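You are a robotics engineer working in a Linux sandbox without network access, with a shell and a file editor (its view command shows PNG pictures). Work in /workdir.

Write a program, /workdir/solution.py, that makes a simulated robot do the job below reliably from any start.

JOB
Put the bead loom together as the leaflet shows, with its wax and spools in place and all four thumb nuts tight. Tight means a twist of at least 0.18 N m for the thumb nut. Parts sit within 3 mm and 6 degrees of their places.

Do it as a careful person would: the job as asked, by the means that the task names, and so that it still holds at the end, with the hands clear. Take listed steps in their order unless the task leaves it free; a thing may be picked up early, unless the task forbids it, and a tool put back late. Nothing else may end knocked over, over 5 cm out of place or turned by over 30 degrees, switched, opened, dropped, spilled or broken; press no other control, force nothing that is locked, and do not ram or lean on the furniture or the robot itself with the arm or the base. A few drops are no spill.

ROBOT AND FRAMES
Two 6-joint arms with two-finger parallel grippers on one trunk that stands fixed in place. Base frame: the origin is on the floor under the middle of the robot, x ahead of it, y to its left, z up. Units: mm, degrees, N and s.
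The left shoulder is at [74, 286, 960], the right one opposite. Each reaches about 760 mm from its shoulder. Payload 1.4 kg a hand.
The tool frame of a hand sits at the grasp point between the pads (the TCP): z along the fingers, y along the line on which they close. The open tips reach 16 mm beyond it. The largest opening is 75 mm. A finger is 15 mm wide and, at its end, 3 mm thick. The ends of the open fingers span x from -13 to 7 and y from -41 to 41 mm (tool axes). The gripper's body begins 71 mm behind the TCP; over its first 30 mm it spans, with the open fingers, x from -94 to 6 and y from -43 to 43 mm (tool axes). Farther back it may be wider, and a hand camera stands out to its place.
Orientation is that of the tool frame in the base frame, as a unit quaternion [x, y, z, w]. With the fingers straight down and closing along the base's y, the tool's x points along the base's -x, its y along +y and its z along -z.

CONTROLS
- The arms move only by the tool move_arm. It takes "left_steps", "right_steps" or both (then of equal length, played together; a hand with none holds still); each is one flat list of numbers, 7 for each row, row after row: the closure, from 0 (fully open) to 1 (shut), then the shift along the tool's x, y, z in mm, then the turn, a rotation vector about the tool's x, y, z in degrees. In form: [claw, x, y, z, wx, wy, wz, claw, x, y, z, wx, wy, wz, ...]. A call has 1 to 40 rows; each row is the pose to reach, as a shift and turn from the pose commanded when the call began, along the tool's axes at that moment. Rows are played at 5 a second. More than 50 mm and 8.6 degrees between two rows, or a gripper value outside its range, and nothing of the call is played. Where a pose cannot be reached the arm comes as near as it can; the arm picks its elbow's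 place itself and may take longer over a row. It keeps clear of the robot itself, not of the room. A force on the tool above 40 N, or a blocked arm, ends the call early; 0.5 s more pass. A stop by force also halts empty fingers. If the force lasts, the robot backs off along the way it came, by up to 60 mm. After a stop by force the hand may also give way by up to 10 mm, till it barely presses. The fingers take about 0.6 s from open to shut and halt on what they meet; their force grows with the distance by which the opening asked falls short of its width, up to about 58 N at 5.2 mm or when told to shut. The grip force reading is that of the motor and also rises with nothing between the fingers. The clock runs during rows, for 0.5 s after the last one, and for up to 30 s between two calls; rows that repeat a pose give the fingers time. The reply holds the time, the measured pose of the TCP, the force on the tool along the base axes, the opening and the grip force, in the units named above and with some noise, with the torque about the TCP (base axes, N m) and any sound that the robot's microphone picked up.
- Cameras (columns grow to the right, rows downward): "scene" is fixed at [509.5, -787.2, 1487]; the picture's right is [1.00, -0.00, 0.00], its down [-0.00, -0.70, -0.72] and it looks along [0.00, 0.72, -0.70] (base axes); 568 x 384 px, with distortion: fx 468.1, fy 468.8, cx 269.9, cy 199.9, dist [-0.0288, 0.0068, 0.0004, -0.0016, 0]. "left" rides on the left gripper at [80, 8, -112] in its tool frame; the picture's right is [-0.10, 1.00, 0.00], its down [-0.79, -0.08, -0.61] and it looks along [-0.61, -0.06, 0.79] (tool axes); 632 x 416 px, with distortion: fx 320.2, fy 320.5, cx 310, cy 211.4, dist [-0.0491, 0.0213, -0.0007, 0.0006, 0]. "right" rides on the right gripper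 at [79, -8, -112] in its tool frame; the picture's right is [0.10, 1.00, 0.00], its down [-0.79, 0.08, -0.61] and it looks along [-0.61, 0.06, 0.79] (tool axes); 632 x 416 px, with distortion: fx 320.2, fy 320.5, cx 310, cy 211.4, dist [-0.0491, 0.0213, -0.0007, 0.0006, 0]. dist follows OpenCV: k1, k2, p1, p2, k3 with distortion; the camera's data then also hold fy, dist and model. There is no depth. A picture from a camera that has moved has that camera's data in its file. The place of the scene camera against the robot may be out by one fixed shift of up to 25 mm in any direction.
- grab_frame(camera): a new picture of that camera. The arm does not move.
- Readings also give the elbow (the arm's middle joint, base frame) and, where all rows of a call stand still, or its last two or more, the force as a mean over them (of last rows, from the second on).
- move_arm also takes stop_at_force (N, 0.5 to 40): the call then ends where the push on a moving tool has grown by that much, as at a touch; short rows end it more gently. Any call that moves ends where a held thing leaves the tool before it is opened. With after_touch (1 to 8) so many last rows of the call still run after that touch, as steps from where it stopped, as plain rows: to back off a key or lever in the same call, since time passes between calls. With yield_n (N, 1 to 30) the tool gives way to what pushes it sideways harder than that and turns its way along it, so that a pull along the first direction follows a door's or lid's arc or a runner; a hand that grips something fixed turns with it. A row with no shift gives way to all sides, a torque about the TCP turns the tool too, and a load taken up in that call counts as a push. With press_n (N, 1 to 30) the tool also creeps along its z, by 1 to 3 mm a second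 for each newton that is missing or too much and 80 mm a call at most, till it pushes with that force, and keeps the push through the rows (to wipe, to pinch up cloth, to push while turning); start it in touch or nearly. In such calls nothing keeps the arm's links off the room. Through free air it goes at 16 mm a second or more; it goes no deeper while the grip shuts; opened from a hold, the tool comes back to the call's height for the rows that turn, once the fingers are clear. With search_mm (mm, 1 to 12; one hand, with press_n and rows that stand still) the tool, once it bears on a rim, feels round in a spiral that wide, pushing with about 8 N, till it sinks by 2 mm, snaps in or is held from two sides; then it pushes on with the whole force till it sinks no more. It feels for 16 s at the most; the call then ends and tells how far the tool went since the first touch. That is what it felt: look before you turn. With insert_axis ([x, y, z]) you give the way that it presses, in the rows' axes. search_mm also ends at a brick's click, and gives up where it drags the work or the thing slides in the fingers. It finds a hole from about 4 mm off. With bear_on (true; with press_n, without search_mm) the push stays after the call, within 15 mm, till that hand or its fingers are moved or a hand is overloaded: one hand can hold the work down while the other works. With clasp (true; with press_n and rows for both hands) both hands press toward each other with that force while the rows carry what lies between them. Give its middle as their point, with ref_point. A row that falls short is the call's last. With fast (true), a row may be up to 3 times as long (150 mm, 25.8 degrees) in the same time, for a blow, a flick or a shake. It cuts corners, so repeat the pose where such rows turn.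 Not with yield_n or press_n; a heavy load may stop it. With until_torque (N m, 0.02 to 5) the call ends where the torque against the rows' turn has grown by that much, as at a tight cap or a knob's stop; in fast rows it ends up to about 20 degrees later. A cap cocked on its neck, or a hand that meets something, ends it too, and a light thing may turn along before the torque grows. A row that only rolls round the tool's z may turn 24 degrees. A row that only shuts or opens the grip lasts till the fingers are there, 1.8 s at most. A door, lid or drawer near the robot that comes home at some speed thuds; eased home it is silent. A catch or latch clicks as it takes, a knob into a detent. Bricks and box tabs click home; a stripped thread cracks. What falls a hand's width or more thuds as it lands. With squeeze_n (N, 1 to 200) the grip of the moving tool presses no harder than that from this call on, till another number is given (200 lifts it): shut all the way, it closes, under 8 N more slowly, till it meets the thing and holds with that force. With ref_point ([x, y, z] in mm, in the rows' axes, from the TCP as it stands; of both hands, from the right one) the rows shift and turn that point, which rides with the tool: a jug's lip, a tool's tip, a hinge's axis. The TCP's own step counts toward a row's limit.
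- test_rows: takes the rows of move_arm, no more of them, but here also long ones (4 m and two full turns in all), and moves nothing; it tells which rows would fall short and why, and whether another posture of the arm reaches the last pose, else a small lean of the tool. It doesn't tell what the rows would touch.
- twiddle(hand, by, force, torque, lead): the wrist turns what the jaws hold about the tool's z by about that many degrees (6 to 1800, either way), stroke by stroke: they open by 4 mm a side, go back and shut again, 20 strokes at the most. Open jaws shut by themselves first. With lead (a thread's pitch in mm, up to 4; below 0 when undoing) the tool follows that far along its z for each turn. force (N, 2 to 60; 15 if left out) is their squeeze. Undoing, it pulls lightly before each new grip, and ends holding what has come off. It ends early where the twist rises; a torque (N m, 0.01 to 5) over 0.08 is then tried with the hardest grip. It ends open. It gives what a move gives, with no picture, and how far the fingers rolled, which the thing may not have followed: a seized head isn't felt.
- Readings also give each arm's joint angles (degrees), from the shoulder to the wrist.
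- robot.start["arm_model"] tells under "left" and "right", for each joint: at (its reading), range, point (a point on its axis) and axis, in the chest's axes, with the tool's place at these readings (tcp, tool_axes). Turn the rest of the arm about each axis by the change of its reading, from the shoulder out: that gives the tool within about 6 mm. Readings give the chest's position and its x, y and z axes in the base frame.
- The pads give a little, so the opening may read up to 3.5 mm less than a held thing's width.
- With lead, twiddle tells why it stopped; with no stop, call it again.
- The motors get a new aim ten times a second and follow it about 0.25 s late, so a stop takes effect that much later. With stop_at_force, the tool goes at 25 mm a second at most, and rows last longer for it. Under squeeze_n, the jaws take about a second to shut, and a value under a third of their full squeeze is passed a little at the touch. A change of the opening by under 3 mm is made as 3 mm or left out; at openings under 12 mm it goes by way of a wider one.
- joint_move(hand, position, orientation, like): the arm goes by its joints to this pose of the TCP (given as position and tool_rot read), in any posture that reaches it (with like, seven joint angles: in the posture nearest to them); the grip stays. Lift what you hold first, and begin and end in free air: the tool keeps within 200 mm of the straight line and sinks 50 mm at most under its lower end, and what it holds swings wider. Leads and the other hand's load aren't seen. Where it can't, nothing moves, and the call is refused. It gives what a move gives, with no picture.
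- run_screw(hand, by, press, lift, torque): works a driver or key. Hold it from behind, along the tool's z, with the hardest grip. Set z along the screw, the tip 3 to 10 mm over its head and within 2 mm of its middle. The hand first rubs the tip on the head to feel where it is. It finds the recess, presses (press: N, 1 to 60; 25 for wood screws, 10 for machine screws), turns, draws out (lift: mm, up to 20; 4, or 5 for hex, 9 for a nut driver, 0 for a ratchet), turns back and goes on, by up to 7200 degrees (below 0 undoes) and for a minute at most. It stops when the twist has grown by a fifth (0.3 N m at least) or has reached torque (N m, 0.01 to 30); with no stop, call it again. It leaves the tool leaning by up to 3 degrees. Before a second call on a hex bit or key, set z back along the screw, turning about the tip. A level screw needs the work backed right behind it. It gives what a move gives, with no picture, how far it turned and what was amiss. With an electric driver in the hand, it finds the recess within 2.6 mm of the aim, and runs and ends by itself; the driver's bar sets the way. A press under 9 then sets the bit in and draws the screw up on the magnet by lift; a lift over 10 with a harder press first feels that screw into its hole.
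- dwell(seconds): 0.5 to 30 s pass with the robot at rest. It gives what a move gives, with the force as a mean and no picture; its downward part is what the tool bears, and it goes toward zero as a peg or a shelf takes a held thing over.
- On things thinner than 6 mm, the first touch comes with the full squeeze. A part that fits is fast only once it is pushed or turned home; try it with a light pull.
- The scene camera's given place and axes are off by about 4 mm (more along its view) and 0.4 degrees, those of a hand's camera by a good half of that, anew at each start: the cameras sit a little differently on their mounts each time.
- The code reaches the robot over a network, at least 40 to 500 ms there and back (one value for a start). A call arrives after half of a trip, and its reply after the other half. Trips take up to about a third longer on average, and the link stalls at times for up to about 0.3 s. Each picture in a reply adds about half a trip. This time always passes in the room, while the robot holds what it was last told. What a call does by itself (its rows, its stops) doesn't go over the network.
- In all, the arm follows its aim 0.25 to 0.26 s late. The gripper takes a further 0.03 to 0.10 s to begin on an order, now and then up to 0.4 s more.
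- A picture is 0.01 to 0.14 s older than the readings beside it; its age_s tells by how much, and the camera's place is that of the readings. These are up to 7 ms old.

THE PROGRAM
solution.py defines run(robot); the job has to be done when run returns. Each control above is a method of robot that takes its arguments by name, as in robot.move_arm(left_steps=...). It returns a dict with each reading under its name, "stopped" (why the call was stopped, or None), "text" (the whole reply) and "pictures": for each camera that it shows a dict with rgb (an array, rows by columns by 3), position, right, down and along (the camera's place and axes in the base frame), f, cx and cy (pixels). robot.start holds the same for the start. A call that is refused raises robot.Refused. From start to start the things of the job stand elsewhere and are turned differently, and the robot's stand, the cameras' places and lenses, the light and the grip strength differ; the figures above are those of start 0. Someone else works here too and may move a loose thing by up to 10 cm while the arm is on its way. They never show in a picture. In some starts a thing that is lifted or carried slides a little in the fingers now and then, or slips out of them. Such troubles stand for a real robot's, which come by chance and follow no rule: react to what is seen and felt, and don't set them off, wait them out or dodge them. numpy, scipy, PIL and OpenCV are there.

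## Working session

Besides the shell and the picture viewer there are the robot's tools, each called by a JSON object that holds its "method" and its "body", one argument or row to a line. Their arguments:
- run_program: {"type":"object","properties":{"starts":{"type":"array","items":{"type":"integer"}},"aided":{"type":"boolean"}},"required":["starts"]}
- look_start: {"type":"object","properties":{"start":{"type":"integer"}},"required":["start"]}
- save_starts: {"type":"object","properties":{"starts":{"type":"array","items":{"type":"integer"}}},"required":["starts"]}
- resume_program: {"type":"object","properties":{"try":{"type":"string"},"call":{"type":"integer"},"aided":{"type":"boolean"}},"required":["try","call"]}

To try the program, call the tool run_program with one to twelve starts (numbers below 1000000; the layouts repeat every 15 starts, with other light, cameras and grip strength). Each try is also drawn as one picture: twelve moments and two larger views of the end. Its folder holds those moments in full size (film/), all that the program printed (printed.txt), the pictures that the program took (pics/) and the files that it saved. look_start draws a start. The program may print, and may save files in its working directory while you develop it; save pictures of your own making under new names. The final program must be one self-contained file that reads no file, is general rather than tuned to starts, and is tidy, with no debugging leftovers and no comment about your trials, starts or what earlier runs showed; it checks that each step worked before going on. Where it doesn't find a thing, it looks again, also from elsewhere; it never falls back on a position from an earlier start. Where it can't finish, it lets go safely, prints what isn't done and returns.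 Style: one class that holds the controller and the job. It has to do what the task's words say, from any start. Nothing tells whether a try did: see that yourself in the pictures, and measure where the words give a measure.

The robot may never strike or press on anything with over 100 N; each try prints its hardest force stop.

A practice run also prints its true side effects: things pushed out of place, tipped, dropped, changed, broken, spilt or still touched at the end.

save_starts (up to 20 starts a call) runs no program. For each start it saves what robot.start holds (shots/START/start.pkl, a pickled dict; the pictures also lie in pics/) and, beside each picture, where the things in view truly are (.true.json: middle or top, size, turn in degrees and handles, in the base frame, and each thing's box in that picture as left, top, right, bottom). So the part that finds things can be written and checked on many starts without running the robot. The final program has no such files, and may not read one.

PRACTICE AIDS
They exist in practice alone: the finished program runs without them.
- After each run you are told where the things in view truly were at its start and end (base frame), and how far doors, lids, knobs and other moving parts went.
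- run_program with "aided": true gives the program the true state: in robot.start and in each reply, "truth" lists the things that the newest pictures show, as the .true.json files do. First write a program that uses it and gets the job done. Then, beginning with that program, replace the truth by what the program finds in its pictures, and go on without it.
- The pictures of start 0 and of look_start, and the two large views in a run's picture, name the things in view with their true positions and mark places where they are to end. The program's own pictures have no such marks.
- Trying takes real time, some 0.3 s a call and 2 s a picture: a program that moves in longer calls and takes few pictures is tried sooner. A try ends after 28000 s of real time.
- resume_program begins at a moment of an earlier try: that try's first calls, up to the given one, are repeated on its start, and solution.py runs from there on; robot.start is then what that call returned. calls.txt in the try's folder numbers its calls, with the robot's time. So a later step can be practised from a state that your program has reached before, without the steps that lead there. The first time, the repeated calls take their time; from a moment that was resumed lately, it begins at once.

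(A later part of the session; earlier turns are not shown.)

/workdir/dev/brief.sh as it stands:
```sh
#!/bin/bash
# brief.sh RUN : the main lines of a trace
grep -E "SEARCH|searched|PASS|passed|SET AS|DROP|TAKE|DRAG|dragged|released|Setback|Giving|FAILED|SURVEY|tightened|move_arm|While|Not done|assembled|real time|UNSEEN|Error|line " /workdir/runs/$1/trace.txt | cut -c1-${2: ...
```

{"method": "run_program", "body": {
  "starts": [36,37,38,39,40,41],
  "aided": true
}}

```text
start 36: the program ran to its end; ended at 730 s after 306 calls; force stops 0; side effects: none; picture: runs/042_start36/film.png
truly, at the start (base frame, mm): loom bed middle [465.0, 147.0, 784.0], turned 90.0 degrees; thread wax middle [299.0, 181.0, 750.0], turned -136.0 degrees; warp spool middle [443.0, -202.0, 760.0], turned -39.0 degrees; loom side middle [633.0, 282.0, 763.0], turned -104.0 degrees; warp roller middle [477.0, 470.0, 763.0], turned -89.0 degrees; comb bar middle [450.0, -86.0, 749.0], turned -47.0 degrees; warp spool middle [336.0, -8.0, 760.0], turned -2.0 degrees; loom side middle [631.0, -14.0, 763.0], turned -94.0 degrees; warp roller middle [478.0, 410.0, 763.0], turned -89.0 degrees; comb bar middle [545.0, -173.0, 749.0], turned -16.0 degrees; thumb nut middle [264.0, -12.0, 748.0], turned 54.0 degrees; thumb nut middle [305.0, -77.0, 748.0], turned 151.0 degrees; thumb nut middle [299.0, 275.0, 748.0], turned 69.0 degrees; thumb nut middle [412.0, -276.0, 748.0], turned -105.0 degrees; roller rest middle [478.0, 441.0, 753.0], turned -89.0 degrees
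truly, at the end (base frame, mm): loom bed middle [465.0, 147.0, 784.0], turned 90.0 degrees; thread wax middle [401.0, 135.0, 768.0], turned -127.0 degrees; warp spool middle [499.0, -83.0, 753.0], turned 106.0 degrees; loom side middle [683.0, 269.0, 749.0], turned -93.0 degrees; warp roller middle [477.0, 470.0, 763.0], turned -89.0 degrees; comb bar middle [450.0, -85.0, 749.0], turned -46.0 degrees; warp spool middle [322.0, -204.0, 760.0], turned 70.0 degrees; loom side middle [631.0, -14.0, 763.0], turned -94.0 degrees; warp roller middle [478.0, 410.0, 763.0], turned -89.0 degrees; comb bar middle [547.0, -174.0, 749.0], turned -17.0 degrees; thumb nut middle [264.0, -12.0, 748.0], turned 54.0 degrees; thumb nut middle [305.0, -77.0, 748.0], turned 151.0 degrees; thumb nut middle [299.0, 275.0, 748.0], turned 69.0 degrees; thumb nut middle [412.0, -276.0, 748.0], turned -105.0 degrees; roller rest middle [478.0, 441.0, 753.0], turned -89.0 degrees
Setback: the arm was stopped on its way.
Setback: the arm was stopped on its way.
Setback: a wax can't be found.
[119 275s] NOTE ABANDONED wax not found [([401.0, 135.0, 768.0], -127.0, 0)]
[130] move_arm None ['heard: thud']
Setback: the arm was stopped on its way.
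[146] move_arm stopped in row 1 (right hand): the held thing left the tool; the commanded pose is now the measured one ['stopped in row 1 (right hand)
Setback: the arm was stopped on its way.
Setback: the arm was stopped on its way.
Setback: a spool can't be reached.
Setback: a spool can't be reached.
Setback: a spool can't be reached.
Setback: a spool can't be reached.
Setback: a spool can't be reached.
Setback: a spool can't be reached.
[226 550s] NOTE ABANDONED spool budget [([499.0, -83.0, 753.0], 106.0, 90), ([322.0, -204.0, 760.0], 70.0, 180)]
Setback: the arm was stopped on its way.
Setback: a side can't be reached.
Setback: a side can't be reached.
Setback: a side can't be reached.
Setback: a side can't be reached.
Setback: a side can't be reached.
Setback: a side can't be reached.
Setback: a side can't be reached.
Setback: a side can't be reached.
Setback: a side can't be reached.
[305 724s] NOTE ABANDONED side budget [([683.0, 269.0, 749.0], -93.0, 90), ([631.0, -14.0, 763.0], -94.0, 0)]
Giving up: budget.
Not done: 1 x wax not in place; 2 x spool not in place; 2 x side not in place; 2 x roller not in place; 2 x comb not in place; 4 x nut not in place; 4
real time 636 cpu 191

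start 37: the program ran to its end; ended at 4059 s after 2085 calls; force stops 0; side effects: wj loom spool0 on the floor; picture: runs/042_start37/film.png
truly, at the start (base frame, mm): loom bed middle [454.0, 33.0, 784.0], turned 100.0 degrees; thread wax middle [411.0, -185.0, 750.0], turned 174.0 degrees; warp spool middle [314.0, -256.0, 760.0], turned -179.0 degrees; loom side middle [642.0, 334.0, 763.0], turned -90.0 degrees; warp roller middle [387.0, 318.0, 763.0], turned -95.0 degrees; comb bar middle [564.0, -342.0, 749.0], turned -87.0 degrees; warp spool middle [317.0, -130.0, 760.0], turned 138.0 degrees; loom side middle [598.0, -15.0, 763.0], turned 84.0 degrees; warp roller middle [382.0, 258.0, 763.0], turned -95.0 degrees; comb bar middle [612.0, -242.0, 749.0], turned 50.0 degrees; thumb nut middle [320.0, 88.0, 748.0], turned 180.0 degrees; thumb nut middle [540.0, 326.0, 748.0], turned -146.0 degrees; thumb nut middle [390.0, -248.0, 748.0], turned -107.0 degrees; thumb nut middle [661.0, -105.0, 748.0], turned 55.0 degrees; roller rest middle [385.0, 288.0, 753.0], turned -95.0 degrees
truly, at the end (base frame, mm): loom bed middle [529.0, 384.0, 788.0], turned 176.0 degrees; thread wax middle [532.0, 1002.0, 750.0], turned 125.0 degrees; warp spool middle [328.0, -591.0, 13.0], turned -132.0 degrees; loom side middle [534.0, 433.0, 782.0], turned 175.0 degrees; warp roller middle [411.0, 268.0, 761.0], turned 84.0 degrees; comb bar middle [564.0, -342.0, 749.0], turned -87.0 degrees; warp spool middle [317.0, -130.0, 760.0], turned 138.0 degrees; loom side middle [525.0, 334.0, 788.0], turned 176.0 degrees; warp roller middle [360.0, 247.0, 763.0], turned -97.0 degrees; comb bar middle [450.0, 392.0, 817.0], turned 175.0 degrees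; thumb nut middle [320.0, 88.0, 748.0], turned 180.0 degrees; thumb nut middle [529.0, 298.0, 748.0], turned -111.0 degrees; thumb nut middle [390.0, -248.0, 748.0], turned -107.0 degrees; thumb nut middle [661.0, -105.0, 748.0], turned 55.0 degrees; roller rest middle [367.0, 277.0, 753.0], turned -96.0 degrees
LED
[753 1480s]   LOWER FAILED
Setback: the side doesn't go into its place.
[802 1567s]   LOWER FAILED
[837 1624s]   LOWER FAILED
[866 1671s]   LOWER FAILED
[877 1691s]   LOWER FAILED
[916 1754s]   LOWER FAILED
[949 1809s]   LOWER FAILED
[960 1828s]   LOWER FAILED
[970 1844s]   LOWER FAILED
Setback: the side doesn't go into its place.
[1021 1930s]   LOWER FAILED
[1044 1969s]   LOWER FAILED
[1070 2011s]   LOWER FAILED
[1092 2048s]   LOWER FAILED
[1125 2105s]   LOWER FAILED
[1151 2147s]   LOWER FAILED
[1161 2165s]   LOWER FAILED
[1171 2181s]   LOWER FAILED
Setback: the side doesn't go into its place.
[1223 2270s]   LOWER FAILED
[1250 2313s]   LOWER FAILED
[1261 2332s]   LOWER FAILED
[1294 2384s]   LOWER FAILED
[1316 2422s]   LOWER FAILED
[1347 2473s]   LOWER FAILED
[1358 2492s]   LOWER FAILED
[1368 2507s]   LOWER FAILED
Setback: the side doesn't go into its place.
[1423 2602s]   LOWER FAILED
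[1460 2666s]   LOWER FAILED
[1487 2710s]   LOWER FAILED
[1498 2730s]   LOWER FAILED
[1510 2747s]   LOWER FAILED
[1544 2804s]   LOWER FAILED
[1555 2823s]   LOWER FAILED
[1566 2840s]   LOWER FAILED
Setback: the side doesn't go into its place.
[1624 2937s]   LOWER FAILED
[1654 2986s]   LOWER FAILED
[1665 3005s]   LOWER FAILED
[1675 3021s]   LOWER FAILED
[1703 3065s]   LOWER FAILED
Setback: a bed can't be found.
Setback: the hand bears on something.
Setback: the hand bears on something.
Setback: the hand bears on something.
Setback: the hand bears on something.
[1898] move_arm stopped in row 5 (left hand): the held thing left the tool; the commanded pose is now the measured one ['stopped in row 5 (left hand):
Setback: the arm was stopped.
Setback: the arm was stopped on its way.
Setback: a roller can't be found.
[1976 3681s] NOTE ABANDONED roller not found [([411.0, 268.0, 761.0], 84.0, 126), ([360.0, 247.0, 763.0], -97.0, 6)]
Setback: the arm was stopped on its way.
Setback: the comb isn't where it was.
[2036] move_arm None ['heard: thud']
Setback: the arm was stopped on its way.
Setback: a comb can't be reached.
Setback: a comb can't be reached.
Setback: a comb can't be reached.
Setback: a comb can't be reached.
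Setback: a comb can't be reached.
Setback: a comb can't be reached.
[2084 4056s] NOTE ABANDONED comb budget [([564.0, -342.0, 749.0], -87.0, 0), ([450.0, 392.0, 817.0], 175.0, 3)]
Giving up: budget.
Not done: 1 x wax not in place; 2 x spool not in place; 2 x roller not in place; 1 x comb not in place; 4 x nut not in place; 4 x nut not tight.
real time 4314 cpu 802

start 38: the program ran to its end; ended at 497 s after 220 calls; force stops 0; side effects: none; picture: runs/042_start38/film.png
truly, at the start (base frame, mm): loom bed middle [460.0, 140.0, 784.0], turned -90.0 degrees; thread wax middle [377.0, -82.0, 750.0], turned -137.0 degrees; warp spool middle [301.0, -131.0, 760.0], turned 90.0 degrees; loom side middle [653.0, 301.0, 763.0], turned -98.0 degrees; warp roller middle [424.0, 475.0, 763.0], turned -87.0 degrees; comb bar middle [501.0, -78.0, 749.0], turned 90.0 degrees; warp spool middle [403.0, -272.0, 760.0], turned -92.0 degrees; loom side middle [648.0, -28.0, 763.0], turned -77.0 degrees; warp roller middle [428.0, 415.0, 763.0], turned -87.0 degrees; comb bar middle [500.0, -163.0, 749.0], turned -109.0 degrees; thumb nut middle [537.0, 344.0, 748.0], turned 90.0 degrees; thumb nut middle [353.0, 169.0, 748.0], turned -51.0 degrees; thumb nut middle [313.0, -2.0, 748.0], turned -114.0 degrees; thumb nut middle [350.0, 53.0, 748.0], turned -33.0 degrees; roller rest middle [426.0, 445.0, 753.0], turned -87.0 degrees
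truly, at the end (base frame, mm): loom bed middle [460.0, 140.0, 784.0], turned -90.0 degrees; warp spool middle [533.0, -106.0, 753.0], turned -106.0 degrees; loom side middle [548.0, 166.0, 765.0], turned -177.0 degrees; warp roller middle [424.0, 475.0, 763.0], turned -87.0 degrees; comb bar middle [501.0, -77.0, 749.0], turned 91.0 degrees; warp spool middle [403.0, -272.0, 760.0], turned -92.0 degrees; loom side middle [648.0, -28.0, 763.0], turned -77.0 degrees; warp roller middle [428.0, 415.0, 763.0], turned -87.0 degrees; comb bar middle [500.0, -165.0, 749.0], turned -109.0 degrees; thumb nut middle [537.0, 344.0, 748.0], turned 90.0 degrees; roller rest middle [426.0, 445.0, 753.0], turned -87.0 degrees
[26] move_arm None ['heard: thud']
Setback: the arm was stopped on its way.
Setback: a wax can't be found.
[103 226s] NOTE ABANDONED wax not found []
[113] move_arm None ['heard: thud']
Setback: the arm was stopped on its way.
Setback: a spool can't be reached.
Setback: a spool can't be reached.
Setback: a spool can't be reached.
Setback: a spool can't be reached.
Setback: a spool can't be reached.
Setback: a spool can't be reached.
Setback: a spool can't be reached.
Setback: a spool can't be reached.
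Setback: a spool can't be reached.
[137 308s] NOTE ABANDONED spool budget [([533.0, -106.0, 753.0], -106.0, 90), ([403.0, -272.0, 760.0], -92.0, 0)]
[150] move_arm None ['heard: thud']
Setback: the arm was stopped on its way.
Setback: a side can't be found.
[220 497s] NOTE ABANDONED side not found [([548.0, 166.0, 765.0], -177.0, 90), ([648.0, -28.0, 763.0], -77.0, 0)]
Giving up: not found.
Not done: 1 x wax not in place; 2 x spool not in place; 2 x side not in place; 2 x roller not in place; 2 x comb not in place; 4 x nut not in place; 4
real time 448 cpu 127

start 39: the program ran to its end; ended at 547 s after 240 calls; force stops 0; side effects: none; picture: runs/042_start39/film.png
truly, at the start (base frame, mm): loom bed middle [397.0, 186.0, 784.0], turned -93.0 degrees; thread wax middle [264.0, -126.0, 750.0], turned 19.0 degrees; warp spool middle [283.0, 192.0, 760.0], turned -179.0 degrees; loom side middle [576.0, 355.0, 763.0], turned -79.0 degrees; warp roller middle [341.0, 501.0, 763.0], turned -72.0 degrees; comb bar middle [514.0, -153.0, 749.0], turned -12.0 degrees; warp spool middle [439.0, -8.0, 760.0], turned 177.0 degrees; loom side middle [589.0, -3.0, 763.0], turned -79.0 degrees; warp roller middle [360.0, 444.0, 763.0], turned -72.0 degrees; comb bar middle [444.0, -254.0, 749.0], turned -92.0 degrees; thumb nut middle [575.0, 173.0, 748.0], turned -129.0 degrees; thumb nut middle [275.0, 124.0, 748.0], turned -49.0 degrees; thumb nut middle [330.0, -91.0, 748.0], turned -174.0 degrees; thumb nut middle [316.0, -25.0, 748.0], turned -126.0 degrees; roller rest middle [350.0, 473.0, 753.0], turned -72.0 degrees
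truly, at the end (base frame, mm): loom bed middle [397.0, 187.0, 784.0], turned -93.0 degrees; warp spool middle [363.0, 143.0, 778.0], turned -64.0 degrees; loom side middle [477.0, 237.0, 780.0], turned -169.0 degrees; warp roller middle [341.0, 501.0, 763.0], turned -72.0 degrees; comb bar middle [514.0, -153.0, 749.0], turned -12.0 degrees; warp spool middle [439.0, -8.0, 760.0], turned 177.0 degrees; loom side middle [589.0, -3.0, 763.0], turned -79.0 degrees; warp roller middle [360.0, 444.0, 763.0], turned -72.0 degrees; comb bar middle [444.0, -254.0, 749.0], turned -92.0 degrees; thumb nut middle [575.0, 173.0, 748.0], turned -129.0 degrees; thumb nut middle [275.0, 124.0, 748.0], turned -49.0 degrees; thumb nut middle [330.0, -91.0, 748.0], turned -174.0 degrees; thumb nut middle [316.0, -25.0, 748.0], turned -126.0 degrees; roller rest middle [350.0, 473.0, 753.0], turned -72.0 degrees
[26] move_arm None ['heard: thud']
Setback: the arm was stopped on its way.
[49] move_arm None ['heard: thud']
Setback: the arm was stopped on its way.
[91] move_arm None ['heard: thud']
Setback: the arm was stopped on its way.
Setback: a spool can't be found.
[164 372s] NOTE ABANDONED spool not found [([363.0, 143.0, 778.0], -64.0, 180), ([439.0, -8.0, 760.0], 177.0, 0)]
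Setback: the arm was stopped on its way.
Setback: a side can't be found.
[240 547s] NOTE ABANDONED side not found [([477.0, 237.0, 780.0], -169.0, 7), ([589.0, -3.0, 763.0], -79.0, 0)]
Giving up: not found.
Not done: 2 x spool not in place; 2 x side not in place; 2 x roller not in place; 2 x comb not in place; 4 x nut not in place; 4 x nut not tight.
real time 463 cpu 116

start 40: the program ran to its end; ended at 1592 s after 868 calls; force stops 0; side effects: none; picture: runs/042_start40/film.png
truly, at the start (base frame, mm): loom bed middle [423.0, 48.0, 784.0], turned -46.0 degrees; thread wax middle [468.0, -243.0, 750.0], turned 130.0 degrees; warp spool middle [482.0, -170.0, 760.0], turned 139.0 degrees; loom side middle [373.0, 300.0, 763.0], turned -60.0 degrees; warp roller middle [206.0, 214.0, 763.0], turned -53.0 degrees; comb bar middle [638.0, -69.0, 749.0], turned 27.0 degrees; warp spool middle [530.0, -261.0, 760.0], turned -78.0 degrees; loom side middle [620.0, 71.0, 763.0], turned 139.0 degrees; warp roller middle [243.0, 167.0, 763.0], turned -53.0 degrees; comb bar middle [599.0, -357.0, 749.0], turned -77.0 degrees; thumb nut middle [388.0, -68.0, 748.0], turned 41.0 degrees; thumb nut middle [264.0, -7.0, 748.0], turned 65.0 degrees; thumb nut middle [316.0, -100.0, 748.0], turned 18.0 degrees; thumb nut middle [582.0, -155.0, 748.0], turned 14.0 degrees; roller rest middle [224.0, 191.0, 753.0], turned -53.0 degrees; leaflet middle [680.0, 266.0, 873.0], turned -40.0 degrees
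truly, at the end (base frame, mm): loom bed middle [423.0, 48.0, 784.0], turned -47.0 degrees; thread wax middle [423.0, 48.0, 768.0], turned 23.0 degrees; warp spool middle [541.0, -224.0, 754.0], turned -78.0 degrees; loom side middle [387.0, 14.0, 781.0], turned -47.0 degrees; comb bar middle [479.0, -9.0, 813.0], turned 133.0 degrees; warp spool middle [524.0, -258.0, 760.0], turned -74.0 degrees; loom side middle [460.0, 82.0, 781.0], turned 133.0 degrees; comb bar middle [369.0, 107.0, 813.0], turned 133.0 degrees; thumb nut middle [514.0, 24.0, 830.0], turned -43.0 degrees; thumb nut middle [405.0, 141.0, 830.0], turned 143.0 degrees; thumb nut middle [442.0, -44.0, 830.0], turned 174.0 degrees; sealed bead pot middle [389.0, 629.0, 779.0], turned -45.0 degrees; sealed bead pot middle [318.0, 686.0, 779.0], turned -45.0 degrees; sealed bead pot middle [134.0, 856.0, 779.0], turned -45.0 degrees
[26] move_arm None ['heard: thud']
Setback: the arm was stopped on its way.
[47] move_arm None ['heard: thud']
Setback: the arm was stopped on its way.
Setback: the spool stands elsewhere.
[95] move_arm None ['heard: thud']
Setback: the arm was stopped on its way.
Setback: a spool can't be reached.
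Setback: a spool can't be reached.
Setback: a spool can't be reached.
Setback: a spool can't be reached.
Setback: a spool can't be reached.
Setback: a spool can't be reached.
Setback: a spool can't be reached.
Setback: a spool can't be reached.
Setback: a spool can't be reached.
[116 195s] NOTE ABANDONED spool budget [([542.0, -231.0, 753.0], -78.0, 90), ([530.0, -261.0, 760.0], -78.0, 0)]
[127] move_arm None ['heard: thud']
Setback: the arm was stopped on its way.
[146] move_arm None ['heard: thud']
Setback: the arm was stopped on its way.
[231] move_arm None ['heard: thud']
Setback: the arm was stopped on its way.
Setback: a roller can't be found.
[300 551s] NOTE ABANDONED roller not found []
Setback: the arm was stopped on its way.
Setback: the arm was stopped on its way.
Setback: the arm was stopped on its way.
Setback: the arm was stopped on its way.
[529] move_arm None ['heard: thud']
Setback: the arm was stopped on its way.
[612] move_arm None ['heard: thud']
Setback: the arm was stopped on its way.
Setback: a nut can't be reached.
Not done: 2 x spool not in place; 2 x roller not in place.
real time 1499 cpu 381

start 41: the program ran to its end; ended at 641 s after 309 calls; force stops 0; side effects: none; picture: runs/042_start41/film.png
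truly, at the start (base frame, mm): loom bed middle [410.0, -10.0, 784.0], turned -90.0 degrees; thread wax middle [255.0, -15.0, 750.0], turned -139.0 degrees; warp spool middle [359.0, -344.0, 760.0], turned 79.0 degrees; loom side middle [579.0, 248.0, 763.0], turned 59.0 degrees; warp roller middle [330.0, 322.0, 763.0], turned -81.0 degrees; comb bar middle [357.0, -438.0, 749.0], turned -139.0 degrees; warp spool middle [246.0, -249.0, 760.0], turned 147.0 degrees; loom side middle [527.0, -259.0, 763.0], turned -97.0 degrees; warp roller middle [339.0, 263.0, 763.0], turned -81.0 degrees; comb bar middle [624.0, -253.0, 749.0], turned -164.0 degrees; thumb nut middle [267.0, -141.0, 748.0], turned -174.0 degrees; thumb nut middle [250.0, -194.0, 748.0], turned 87.0 degrees; thumb nut middle [429.0, -208.0, 748.0], turned 37.0 degrees; thumb nut middle [345.0, -235.0, 748.0], turned 144.0 degrees; roller rest middle [334.0, 293.0, 753.0], turned -81.0 degrees
truly, at the end (base frame, mm): loom bed middle [410.0, -10.0, 784.0], turned -90.0 degrees; thread wax middle [411.0, -10.0, 768.0], turned -37.0 degrees; warp spool middle [409.0, -59.0, 778.0], turned -17.0 degrees; loom side middle [579.0, 248.0, 763.0], turned 59.0 degrees; warp roller middle [330.0, 322.0, 763.0], turned -81.0 degrees; comb bar middle [357.0, -438.0, 749.0], turned -139.0 degrees; warp spool middle [410.0, 39.0, 778.0], turned -15.0 degrees; loom side middle [435.0, -117.0, 790.0], turned -85.0 degrees; warp roller middle [339.0, 263.0, 763.0], turned -81.0 degrees; comb bar middle [624.0, -253.0, 749.0], turned -164.0 degrees; thumb nut middle [267.0, -141.0, 748.0], turned -174.0 degrees; thumb nut middle [250.0, -194.0, 748.0], turned 87.0 degrees; thumb nut middle [434.0, -211.0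, 750.0], turned 42.0 degrees; thumb nut middle [345.0, -235.0, 748.0], turned 144.0 degrees; roller rest middle [334.0, 293.0, 753.0], turned -81.0 degrees
Setback: the arm was stopped on its way.
Setback: the arm was stopped on its way.
Setback: the spool stands elsewhere.
Setback: the arm was stopped on its way.
Setback: the arm was stopped on its way.
Setback: the arm was stopped on its way.
Setback: a side can't be found.
[309 641s] NOTE ABANDONED side not found [([579.0, 248.0, 763.0], 59.0, 0), ([435.0, -117.0, 790.0], -85.0, 60)]
Giving up: not found.
Not done: 2 x side not in place; 2 x roller not in place; 2 x comb not in place; 4 x nut not in place; 4 x nut not tight.
real time 571 cpu 117
```

```bash
cd /workdir; for s in 36 37 38 39 40 41; do echo == $s; grep -E "DROPPED|held thing left|ABANDONED|TAKE [a-z]*[0-9]|DRAG|PASS ON|passed" runs/042_start$s/trace.txt | sed 's/np.float64//g; s/  */ /g; s/\.0//g; s/\. / /g; s/askew.*-> SPOT//; s/; the commanded.*//' | cut -c1-140; done
```

```text
== 36
[28 58s] DROPPED wax row 2 at [343 158 807.] in bed [ -11 -124 67.] -> ([353, 144, 750], -118, 0)
[48 96s] DROPPED wax row 2 at [465 137 841.] in bed [ 10 -1 101.] -> ([401, 135, 768], -127, 0)
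[119 275s] NOTE ABANDONED wax not found [([401, 135, 768], -127, 0)]
[132 303s] DROPPED spool row 3 at [384 12 862.] in bed [135 -85 122.] -> ([387, -54, 754], -174, 90)
[135 308s] TAKE spool90 right cost 3.2 lean 28 grip [ 1 0 25.]  true ([387, -54, 754], -174, 90)
 [146] move_arm stopped in row 1 (right hand): the held thing left the tool
[170 409s] DRAG right cost 17.6 lean 44 at [383 23 740.] -> [383 -37.] joints [ 41 45 102 1 58 -40.] true ([381, 24, 754], 0, 90)
[180 440s] TAKE spool90 right cost 3.8 lean 50 grip [ 8 -0 22.]  true ([377, -15, 753], 0, 90)
[212 512s] DROPPED spool row 2 at [496 -89 845.] in bed [236 26 105.] -> ([499, -83, 753], 106, 90)
[226 550s] NOTE ABANDONED spool budget [([499, -83, 753], 106, 90), ([322, -204, 760], 70, 180)]
[286 693s] DROPPED side row 3 at [648 277 886.] in bed [-128 181 147.] -> ([683, 269, 749], -93, 90)
[305 724s] NOTE ABANDONED side budget [([683, 269, 749], -93, 90), ([631, -14, 763], -94, 0)]
== 37
[28 52s] DROPPED wax row 1 at [ 432 -180 838.] in bed [205 -61 98.] -> ([429, -179, 756], 109, 90)
[36 64s] TAKE wax90 right cost 6.8 lean 20 grip [-0 0 27.]  true ([429, -179, 756], 109, 90)
[75 131s] DROPPED wax row 10 at [473 22 863.] in bed [ 13 16 123.] -> ([503, -19, 774], -45, 90)
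[148 301s] NOTE ABANDONED wax not found [([503, -19, 774], -45, 90)]
 [156] move_arm stopped in row 7 (right hand): the held thing left the tool
[223 506s] NOTE ABANDONED spool not found [([317, -130, 760], 138, 0)]
[235 530s] DROPPED side row 4 at [460 25 904.] in bed [ 6 4 164.] -> ([569, 5, 749], 95, 90)
[261 604s] TAKE side90 left cost 5.8 lean 38 grip [55 -0 19.]  true ([569, 5, 749], 95, 90)
[271 622s] PASS ON cost 3.1 [341 -70 961.] [ 0.2 0.6 -0.7] grip [-29 0 39.] lean 32
[289 664s] passed ([282, -449, 969], -34, 33)
 [290] move_arm stopped in row 10 (right hand): the held thing left the tool
[306 699s] DROPPED side row 10 at [ 415 -285 872.] in bed [304 -94 132.] -> ([393, -330, 763], -39, 0)
 [1898] move_arm stopped in row 5 (left hand): the held thing left the tool
[1914 3544s] DROPPED roller row 7 at [413 338 898.] in bed [-115 -54 153.] -> ([411, 268, 761], 84, 126)
[1976 3681s] NOTE ABANDONED roller not found [([411, 268, 761], 84, 126), ([360, 247, 763], -97, 6)]
[1976 3681s] DRAG right cost 5.1 lean 44 at [ 612 -248 740.] -> [ 524 -173.] joints [ 6 69 55 23 120 38.] true ([612, -242, 749], 50, 0)
[2000 3739s] DROPPED comb row 5 at [581 21 822.] in bed [ 80 -355 70.] -> ([572, -49, 749], 78, 0)
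[2038 3826s] DROPPED comb row 4 at [649 36 868.] in bed [ 147 -336 116.] -> ([658, -3, 749], 85, 0)
[2084 4056s] NOTE ABANDONED comb budget [([564, -342, 749], -87, 0), ([450, 392, 817], 175, 3)]
== 38
[28 57s] DROPPED wax row 10 at [471 92 850.] in bed [ 49 11 110.] -> ([457, 37, 774], -121, 90)
[103 226s] NOTE ABANDONED wax not found []
[115 252s] DROPPED spool row 8 at [376 -13 869.] in bed [154 -83 128.] -> ([533, -106, 753], -106, 90)
[137 308s] NOTE ABANDONED spool budget [([533, -106, 753], -106, 90), ([403, -272, 760], -92, 0)]
[152 343s] DROPPED side row 10 at [523 192 886.] in bed [-51 63 146.] -> ([548, 166, 765], -177, 90)
[220 497s] NOTE ABANDONED side not found [([548, 166, 765], -177, 90), ([648, -28, 763], -77, 0)]
== 39
[28 55s] DROPPED wax row 7 at [403 37 865.] in bed [149 11 125.] -> ([395, -22, 750], 51, 180)
[51 104s] DROPPED wax row 4 at [414 2 854.] in bed [184 23 115.] -> ([426, -59, 750], 32, 0)
[93 184s] DROPPED spool row 2 at [335 196 835.] in bed [ -5 -63 95.] -> ([363, 143, 778], -64, 180)
[164 372s] NOTE ABANDONED spool not found [([363, 143, 778], -64, 180), ([439, -8, 760], 177, 0)]
[176 395s] DROPPED side row 9 at [434 239 876.] in bed [-55 37 136.] -> ([477, 237, 780], -169, 7)
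[240 547s] NOTE ABANDONED side not found [([477, 237, 780], -169, 7), ([589, -3, 763], -79, 0)]
== 40
[28 47s] DROPPED wax row 10 at [478 -29 857.] in bed [ 95 -15 117.] -> ([665, -160, 750], -166, 0)
[49 78s] DROPPED wax row 4 at [ 657 -112 869.] in bed [279 59 129.] -> ([714, -155, 750], 9, 180)
[97 156s] DROPPED spool row 11 at [457 -83 857.] in bed [120 -65 116.] -> ([542, -231, 753], -78, 90)
[116 195s] NOTE ABANDONED spool budget [([542, -231, 753], -78, 90), ([530, -261, 760], -78, 0)]
[129 223s] DROPPED side row 6 at [417 189 865.] in bed [-104 93 125.] -> ([405, 243, 763], -61, 0)
[148 262s] DROPPED side row 6 at [458 108 861.] in bed [-17 68 121.] -> ([452, 174, 763], -55, 0)
[233 411s] DROPPED roller row 4 at [339 134 845.] in bed [-119 -2 105.] -> ([276, 134, 753], -46, 66)
[300 551s] NOTE ABANDONED roller not found []
[312 570s] DROPPED comb row 5 at [ 581 -179 847.] in bed [274 -40 107.] -> ([587, -255, 748], 164, 152)
[320 582s] TAKE comb152 right cost 0.9 lean 10 grip [45 0 22.]  true ([587, -255, 748], 164, 152)
[329 596s] PASS ON cost 2.9 [429 145 997.] [ 0.4 -0.8 -0.5] grip [22 0 20.] lean 14
[348 639s] passed ([221, 462, 992], -45, 14)
[369 668s] DROPPED comb row 5 at [347 376 828.] in bed [-289 169 88.] -> ([321, 419, 749], -101, 0)
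[435 770s] DROPPED nut row 5 at [426 -48 856.] in bed [ 72 -62 116.] -> ([381, -65, 750], 46, 47)
[442 790s] TAKE nut90 right cost 7 lean 50 grip [ 8 -0 22.]  true ([327, 35, 753], 129, 90)
[467 844s] TAKE nut50 right cost 0.9 lean 10 grip [-2 0 24.]  true ([381, -65, 750], 46, 47)
[507 918s] DROPPED nut row 5 at [369 -79 838.] in bed [ 55 -125 98.] -> ([396, -45, 748], -69, 180)
[531 966s] DROPPED nut row 6 at [ 419 -122 840.] in bed [ 121 -118 100.] -> ([491, -129, 748], -99, 180)
[543 984s] TAKE nut180 right cost 2.9 lean 50 grip [ 9 -0 17.]  true ([491, -129, 748], -99, 180)
[572 1030s] TAKE nut90 left cost 6.2 lean 38 grip [ 7 -0 24.]  true ([421, -200, 753], -170, 90)
[614 1129s] DROPPED nut row 4 at [378 265 865.] in bed [-189 117 125.] -> ([332, 301, 791], 84, 0)
[627 1151s] TAKE nut180 left cost 2.7 lean 28 grip [ 2 0 20.]  true ([332, 301, 791], 84, 0)
[657 1215s] TAKE nut50 left cost 2.6 lean 14 grip [-5 0 24.]  true ([401, 328, 750], -32, 47)
[788 1453s] TAKE nut180 right cost 6.6 lean 50 grip [ 9 -0 17.]  true ([396, -46, 748], -69, 180)
[811 1491s] TAKE nut90 left cost 3.5 lean 44 grip [ 8 -0 23.]  true ([356, -86, 754], -152, 90)
== 41
[28 58s] DROPPED wax row 11 at [371 11 836.] in bed [-21 -39 96.] -> ([269, 9, 750], 145, 180)
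[55 118s] DROPPED wax row 8 at [341 -18 826.] in bed [ 8 -69 86.] -> ([275, -72, 756], 45, 90)
[68 152s] TAKE wax90 right cost 5.3 lean 38 grip [ 7 -0 26.]  true ([275, -72, 756], 45, 90)
[131 268s] DROPPED spool row 5 at [ 331 -251 830.] in bed [241 -77 91.] -> ([283, -289, 828], 80, 1)
[147 298s] DROPPED spool row 3 at [ 390 -226 823.] in bed [216 -19 84.] -> ([246, -249, 760], 147, 0)
[151 304s] TAKE spool90 right cost 2.9 lean 50 grip [ 8 -0 22.]  true ([426, -429, 754], 115, 90)
[231 449s] DROPPED side row 8 at [415 -46 891.] in bed [ 36 7 151.] -> ([435, -117, 790], -85, 60)
[309 641s] NOTE ABANDONED side not found [([579, 248, 763], 59, 0), ([435, -117, 790], -85, 60)]
```

```bash
cd /workdir; dev/brief.sh 042_start37 200 | sed 's/np.float64//g; s/  */ /g; s/\.0//g; s/\. / /g' | grep -v SEARCH | sed -n '10,32p'
```

```text
[63 109s] TAKE wax right cost 1.2 lean 20 grip [-6 0 26.] askew at [ 415 -185 740.] -> seat [0 0.] true ([414, -183, 750], -10, 180)
 [73] move_arm None ['heard: thud']
[75 131s] DROPPED wax row 10 at [473 22 863.] in bed [ 13 16 123.] -> ([503, -19, 774], -45, 90)
Setback: the arm was stopped on its way.
[148 301s] searched [] [([503, -19, 774], -45, 90)]
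Setback: a wax can't be found.
[148 301s] TAKE spool right cost 1.2 lean 0 grip [-3 0 35.] askew at [ 313 -260 740.] -> seat [49 0.] true ([314, -256, 760], -179, 0)
 [156] move_arm stopped in row 7 (right hand): the held thing left the tool; the commanded pose is now the measured one ['stopped in row 7 (right hand): the held thing left the tool; the commande
Setback: the arm was stopped.
 [157] move_arm None ['heard: thud, thud, thud']
[223 506s] searched [(0, [317, -133, 739], 0, (0.79))] [([317, -130, 760], 138, 0)]
Setback: a spool can't be found.
[223 506s] TAKE side right cost 3.5 lean 38 grip [-29 0 38.] askew [-0 -8.] at [598 -18 740.] -> seat [ 0 -50.] true ([598, -15, 763], 84, 0)
[235 530s] DROPPED side row 4 at [460 25 904.] in bed [ 6 4 164.] -> ([569, 5, 749], 95, 90)
Setback: the arm was stopped on its way.
[261 604s] searched [(90, [569, 3, 740], 95, (0.79)), (0, [642, 332, 740], -90, (0.74))] [([642, 334, 763], -90, 0), ([569, 5, 749], 95, 90)]
[261 604s] TAKE side90 left cost 5.8 lean 38 grip [55 -0 19.] askew [-0 0.] at [569 3 740.] -> SPOT true ([569, 5, 749], 95, 90)
[271 622s] PASS ON cost 3.1 [341 -70 961.] [ 0.2 0.6 -0.7] grip [-29 0 39.] lean 32
[289 664s] passed ([282, -449, 969], -34, 33)
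[289 664s] SET ASIDE right
 [290] move_arm stopped in row 10 (right hand): the held thing left the tool; the commanded pose is now the measured one ['stopped in row 10 (right hand): the held thing left the tool; the comman
Setback: the arm was stopped on its way.
[294 676s] searched [(0, [325, -418, 740], -85, (0.62)), (0, [642, 332, 740], -90, None)] [([642, 334, 763], -90, 0), ([327, -414, 763], -85, 0)]
```

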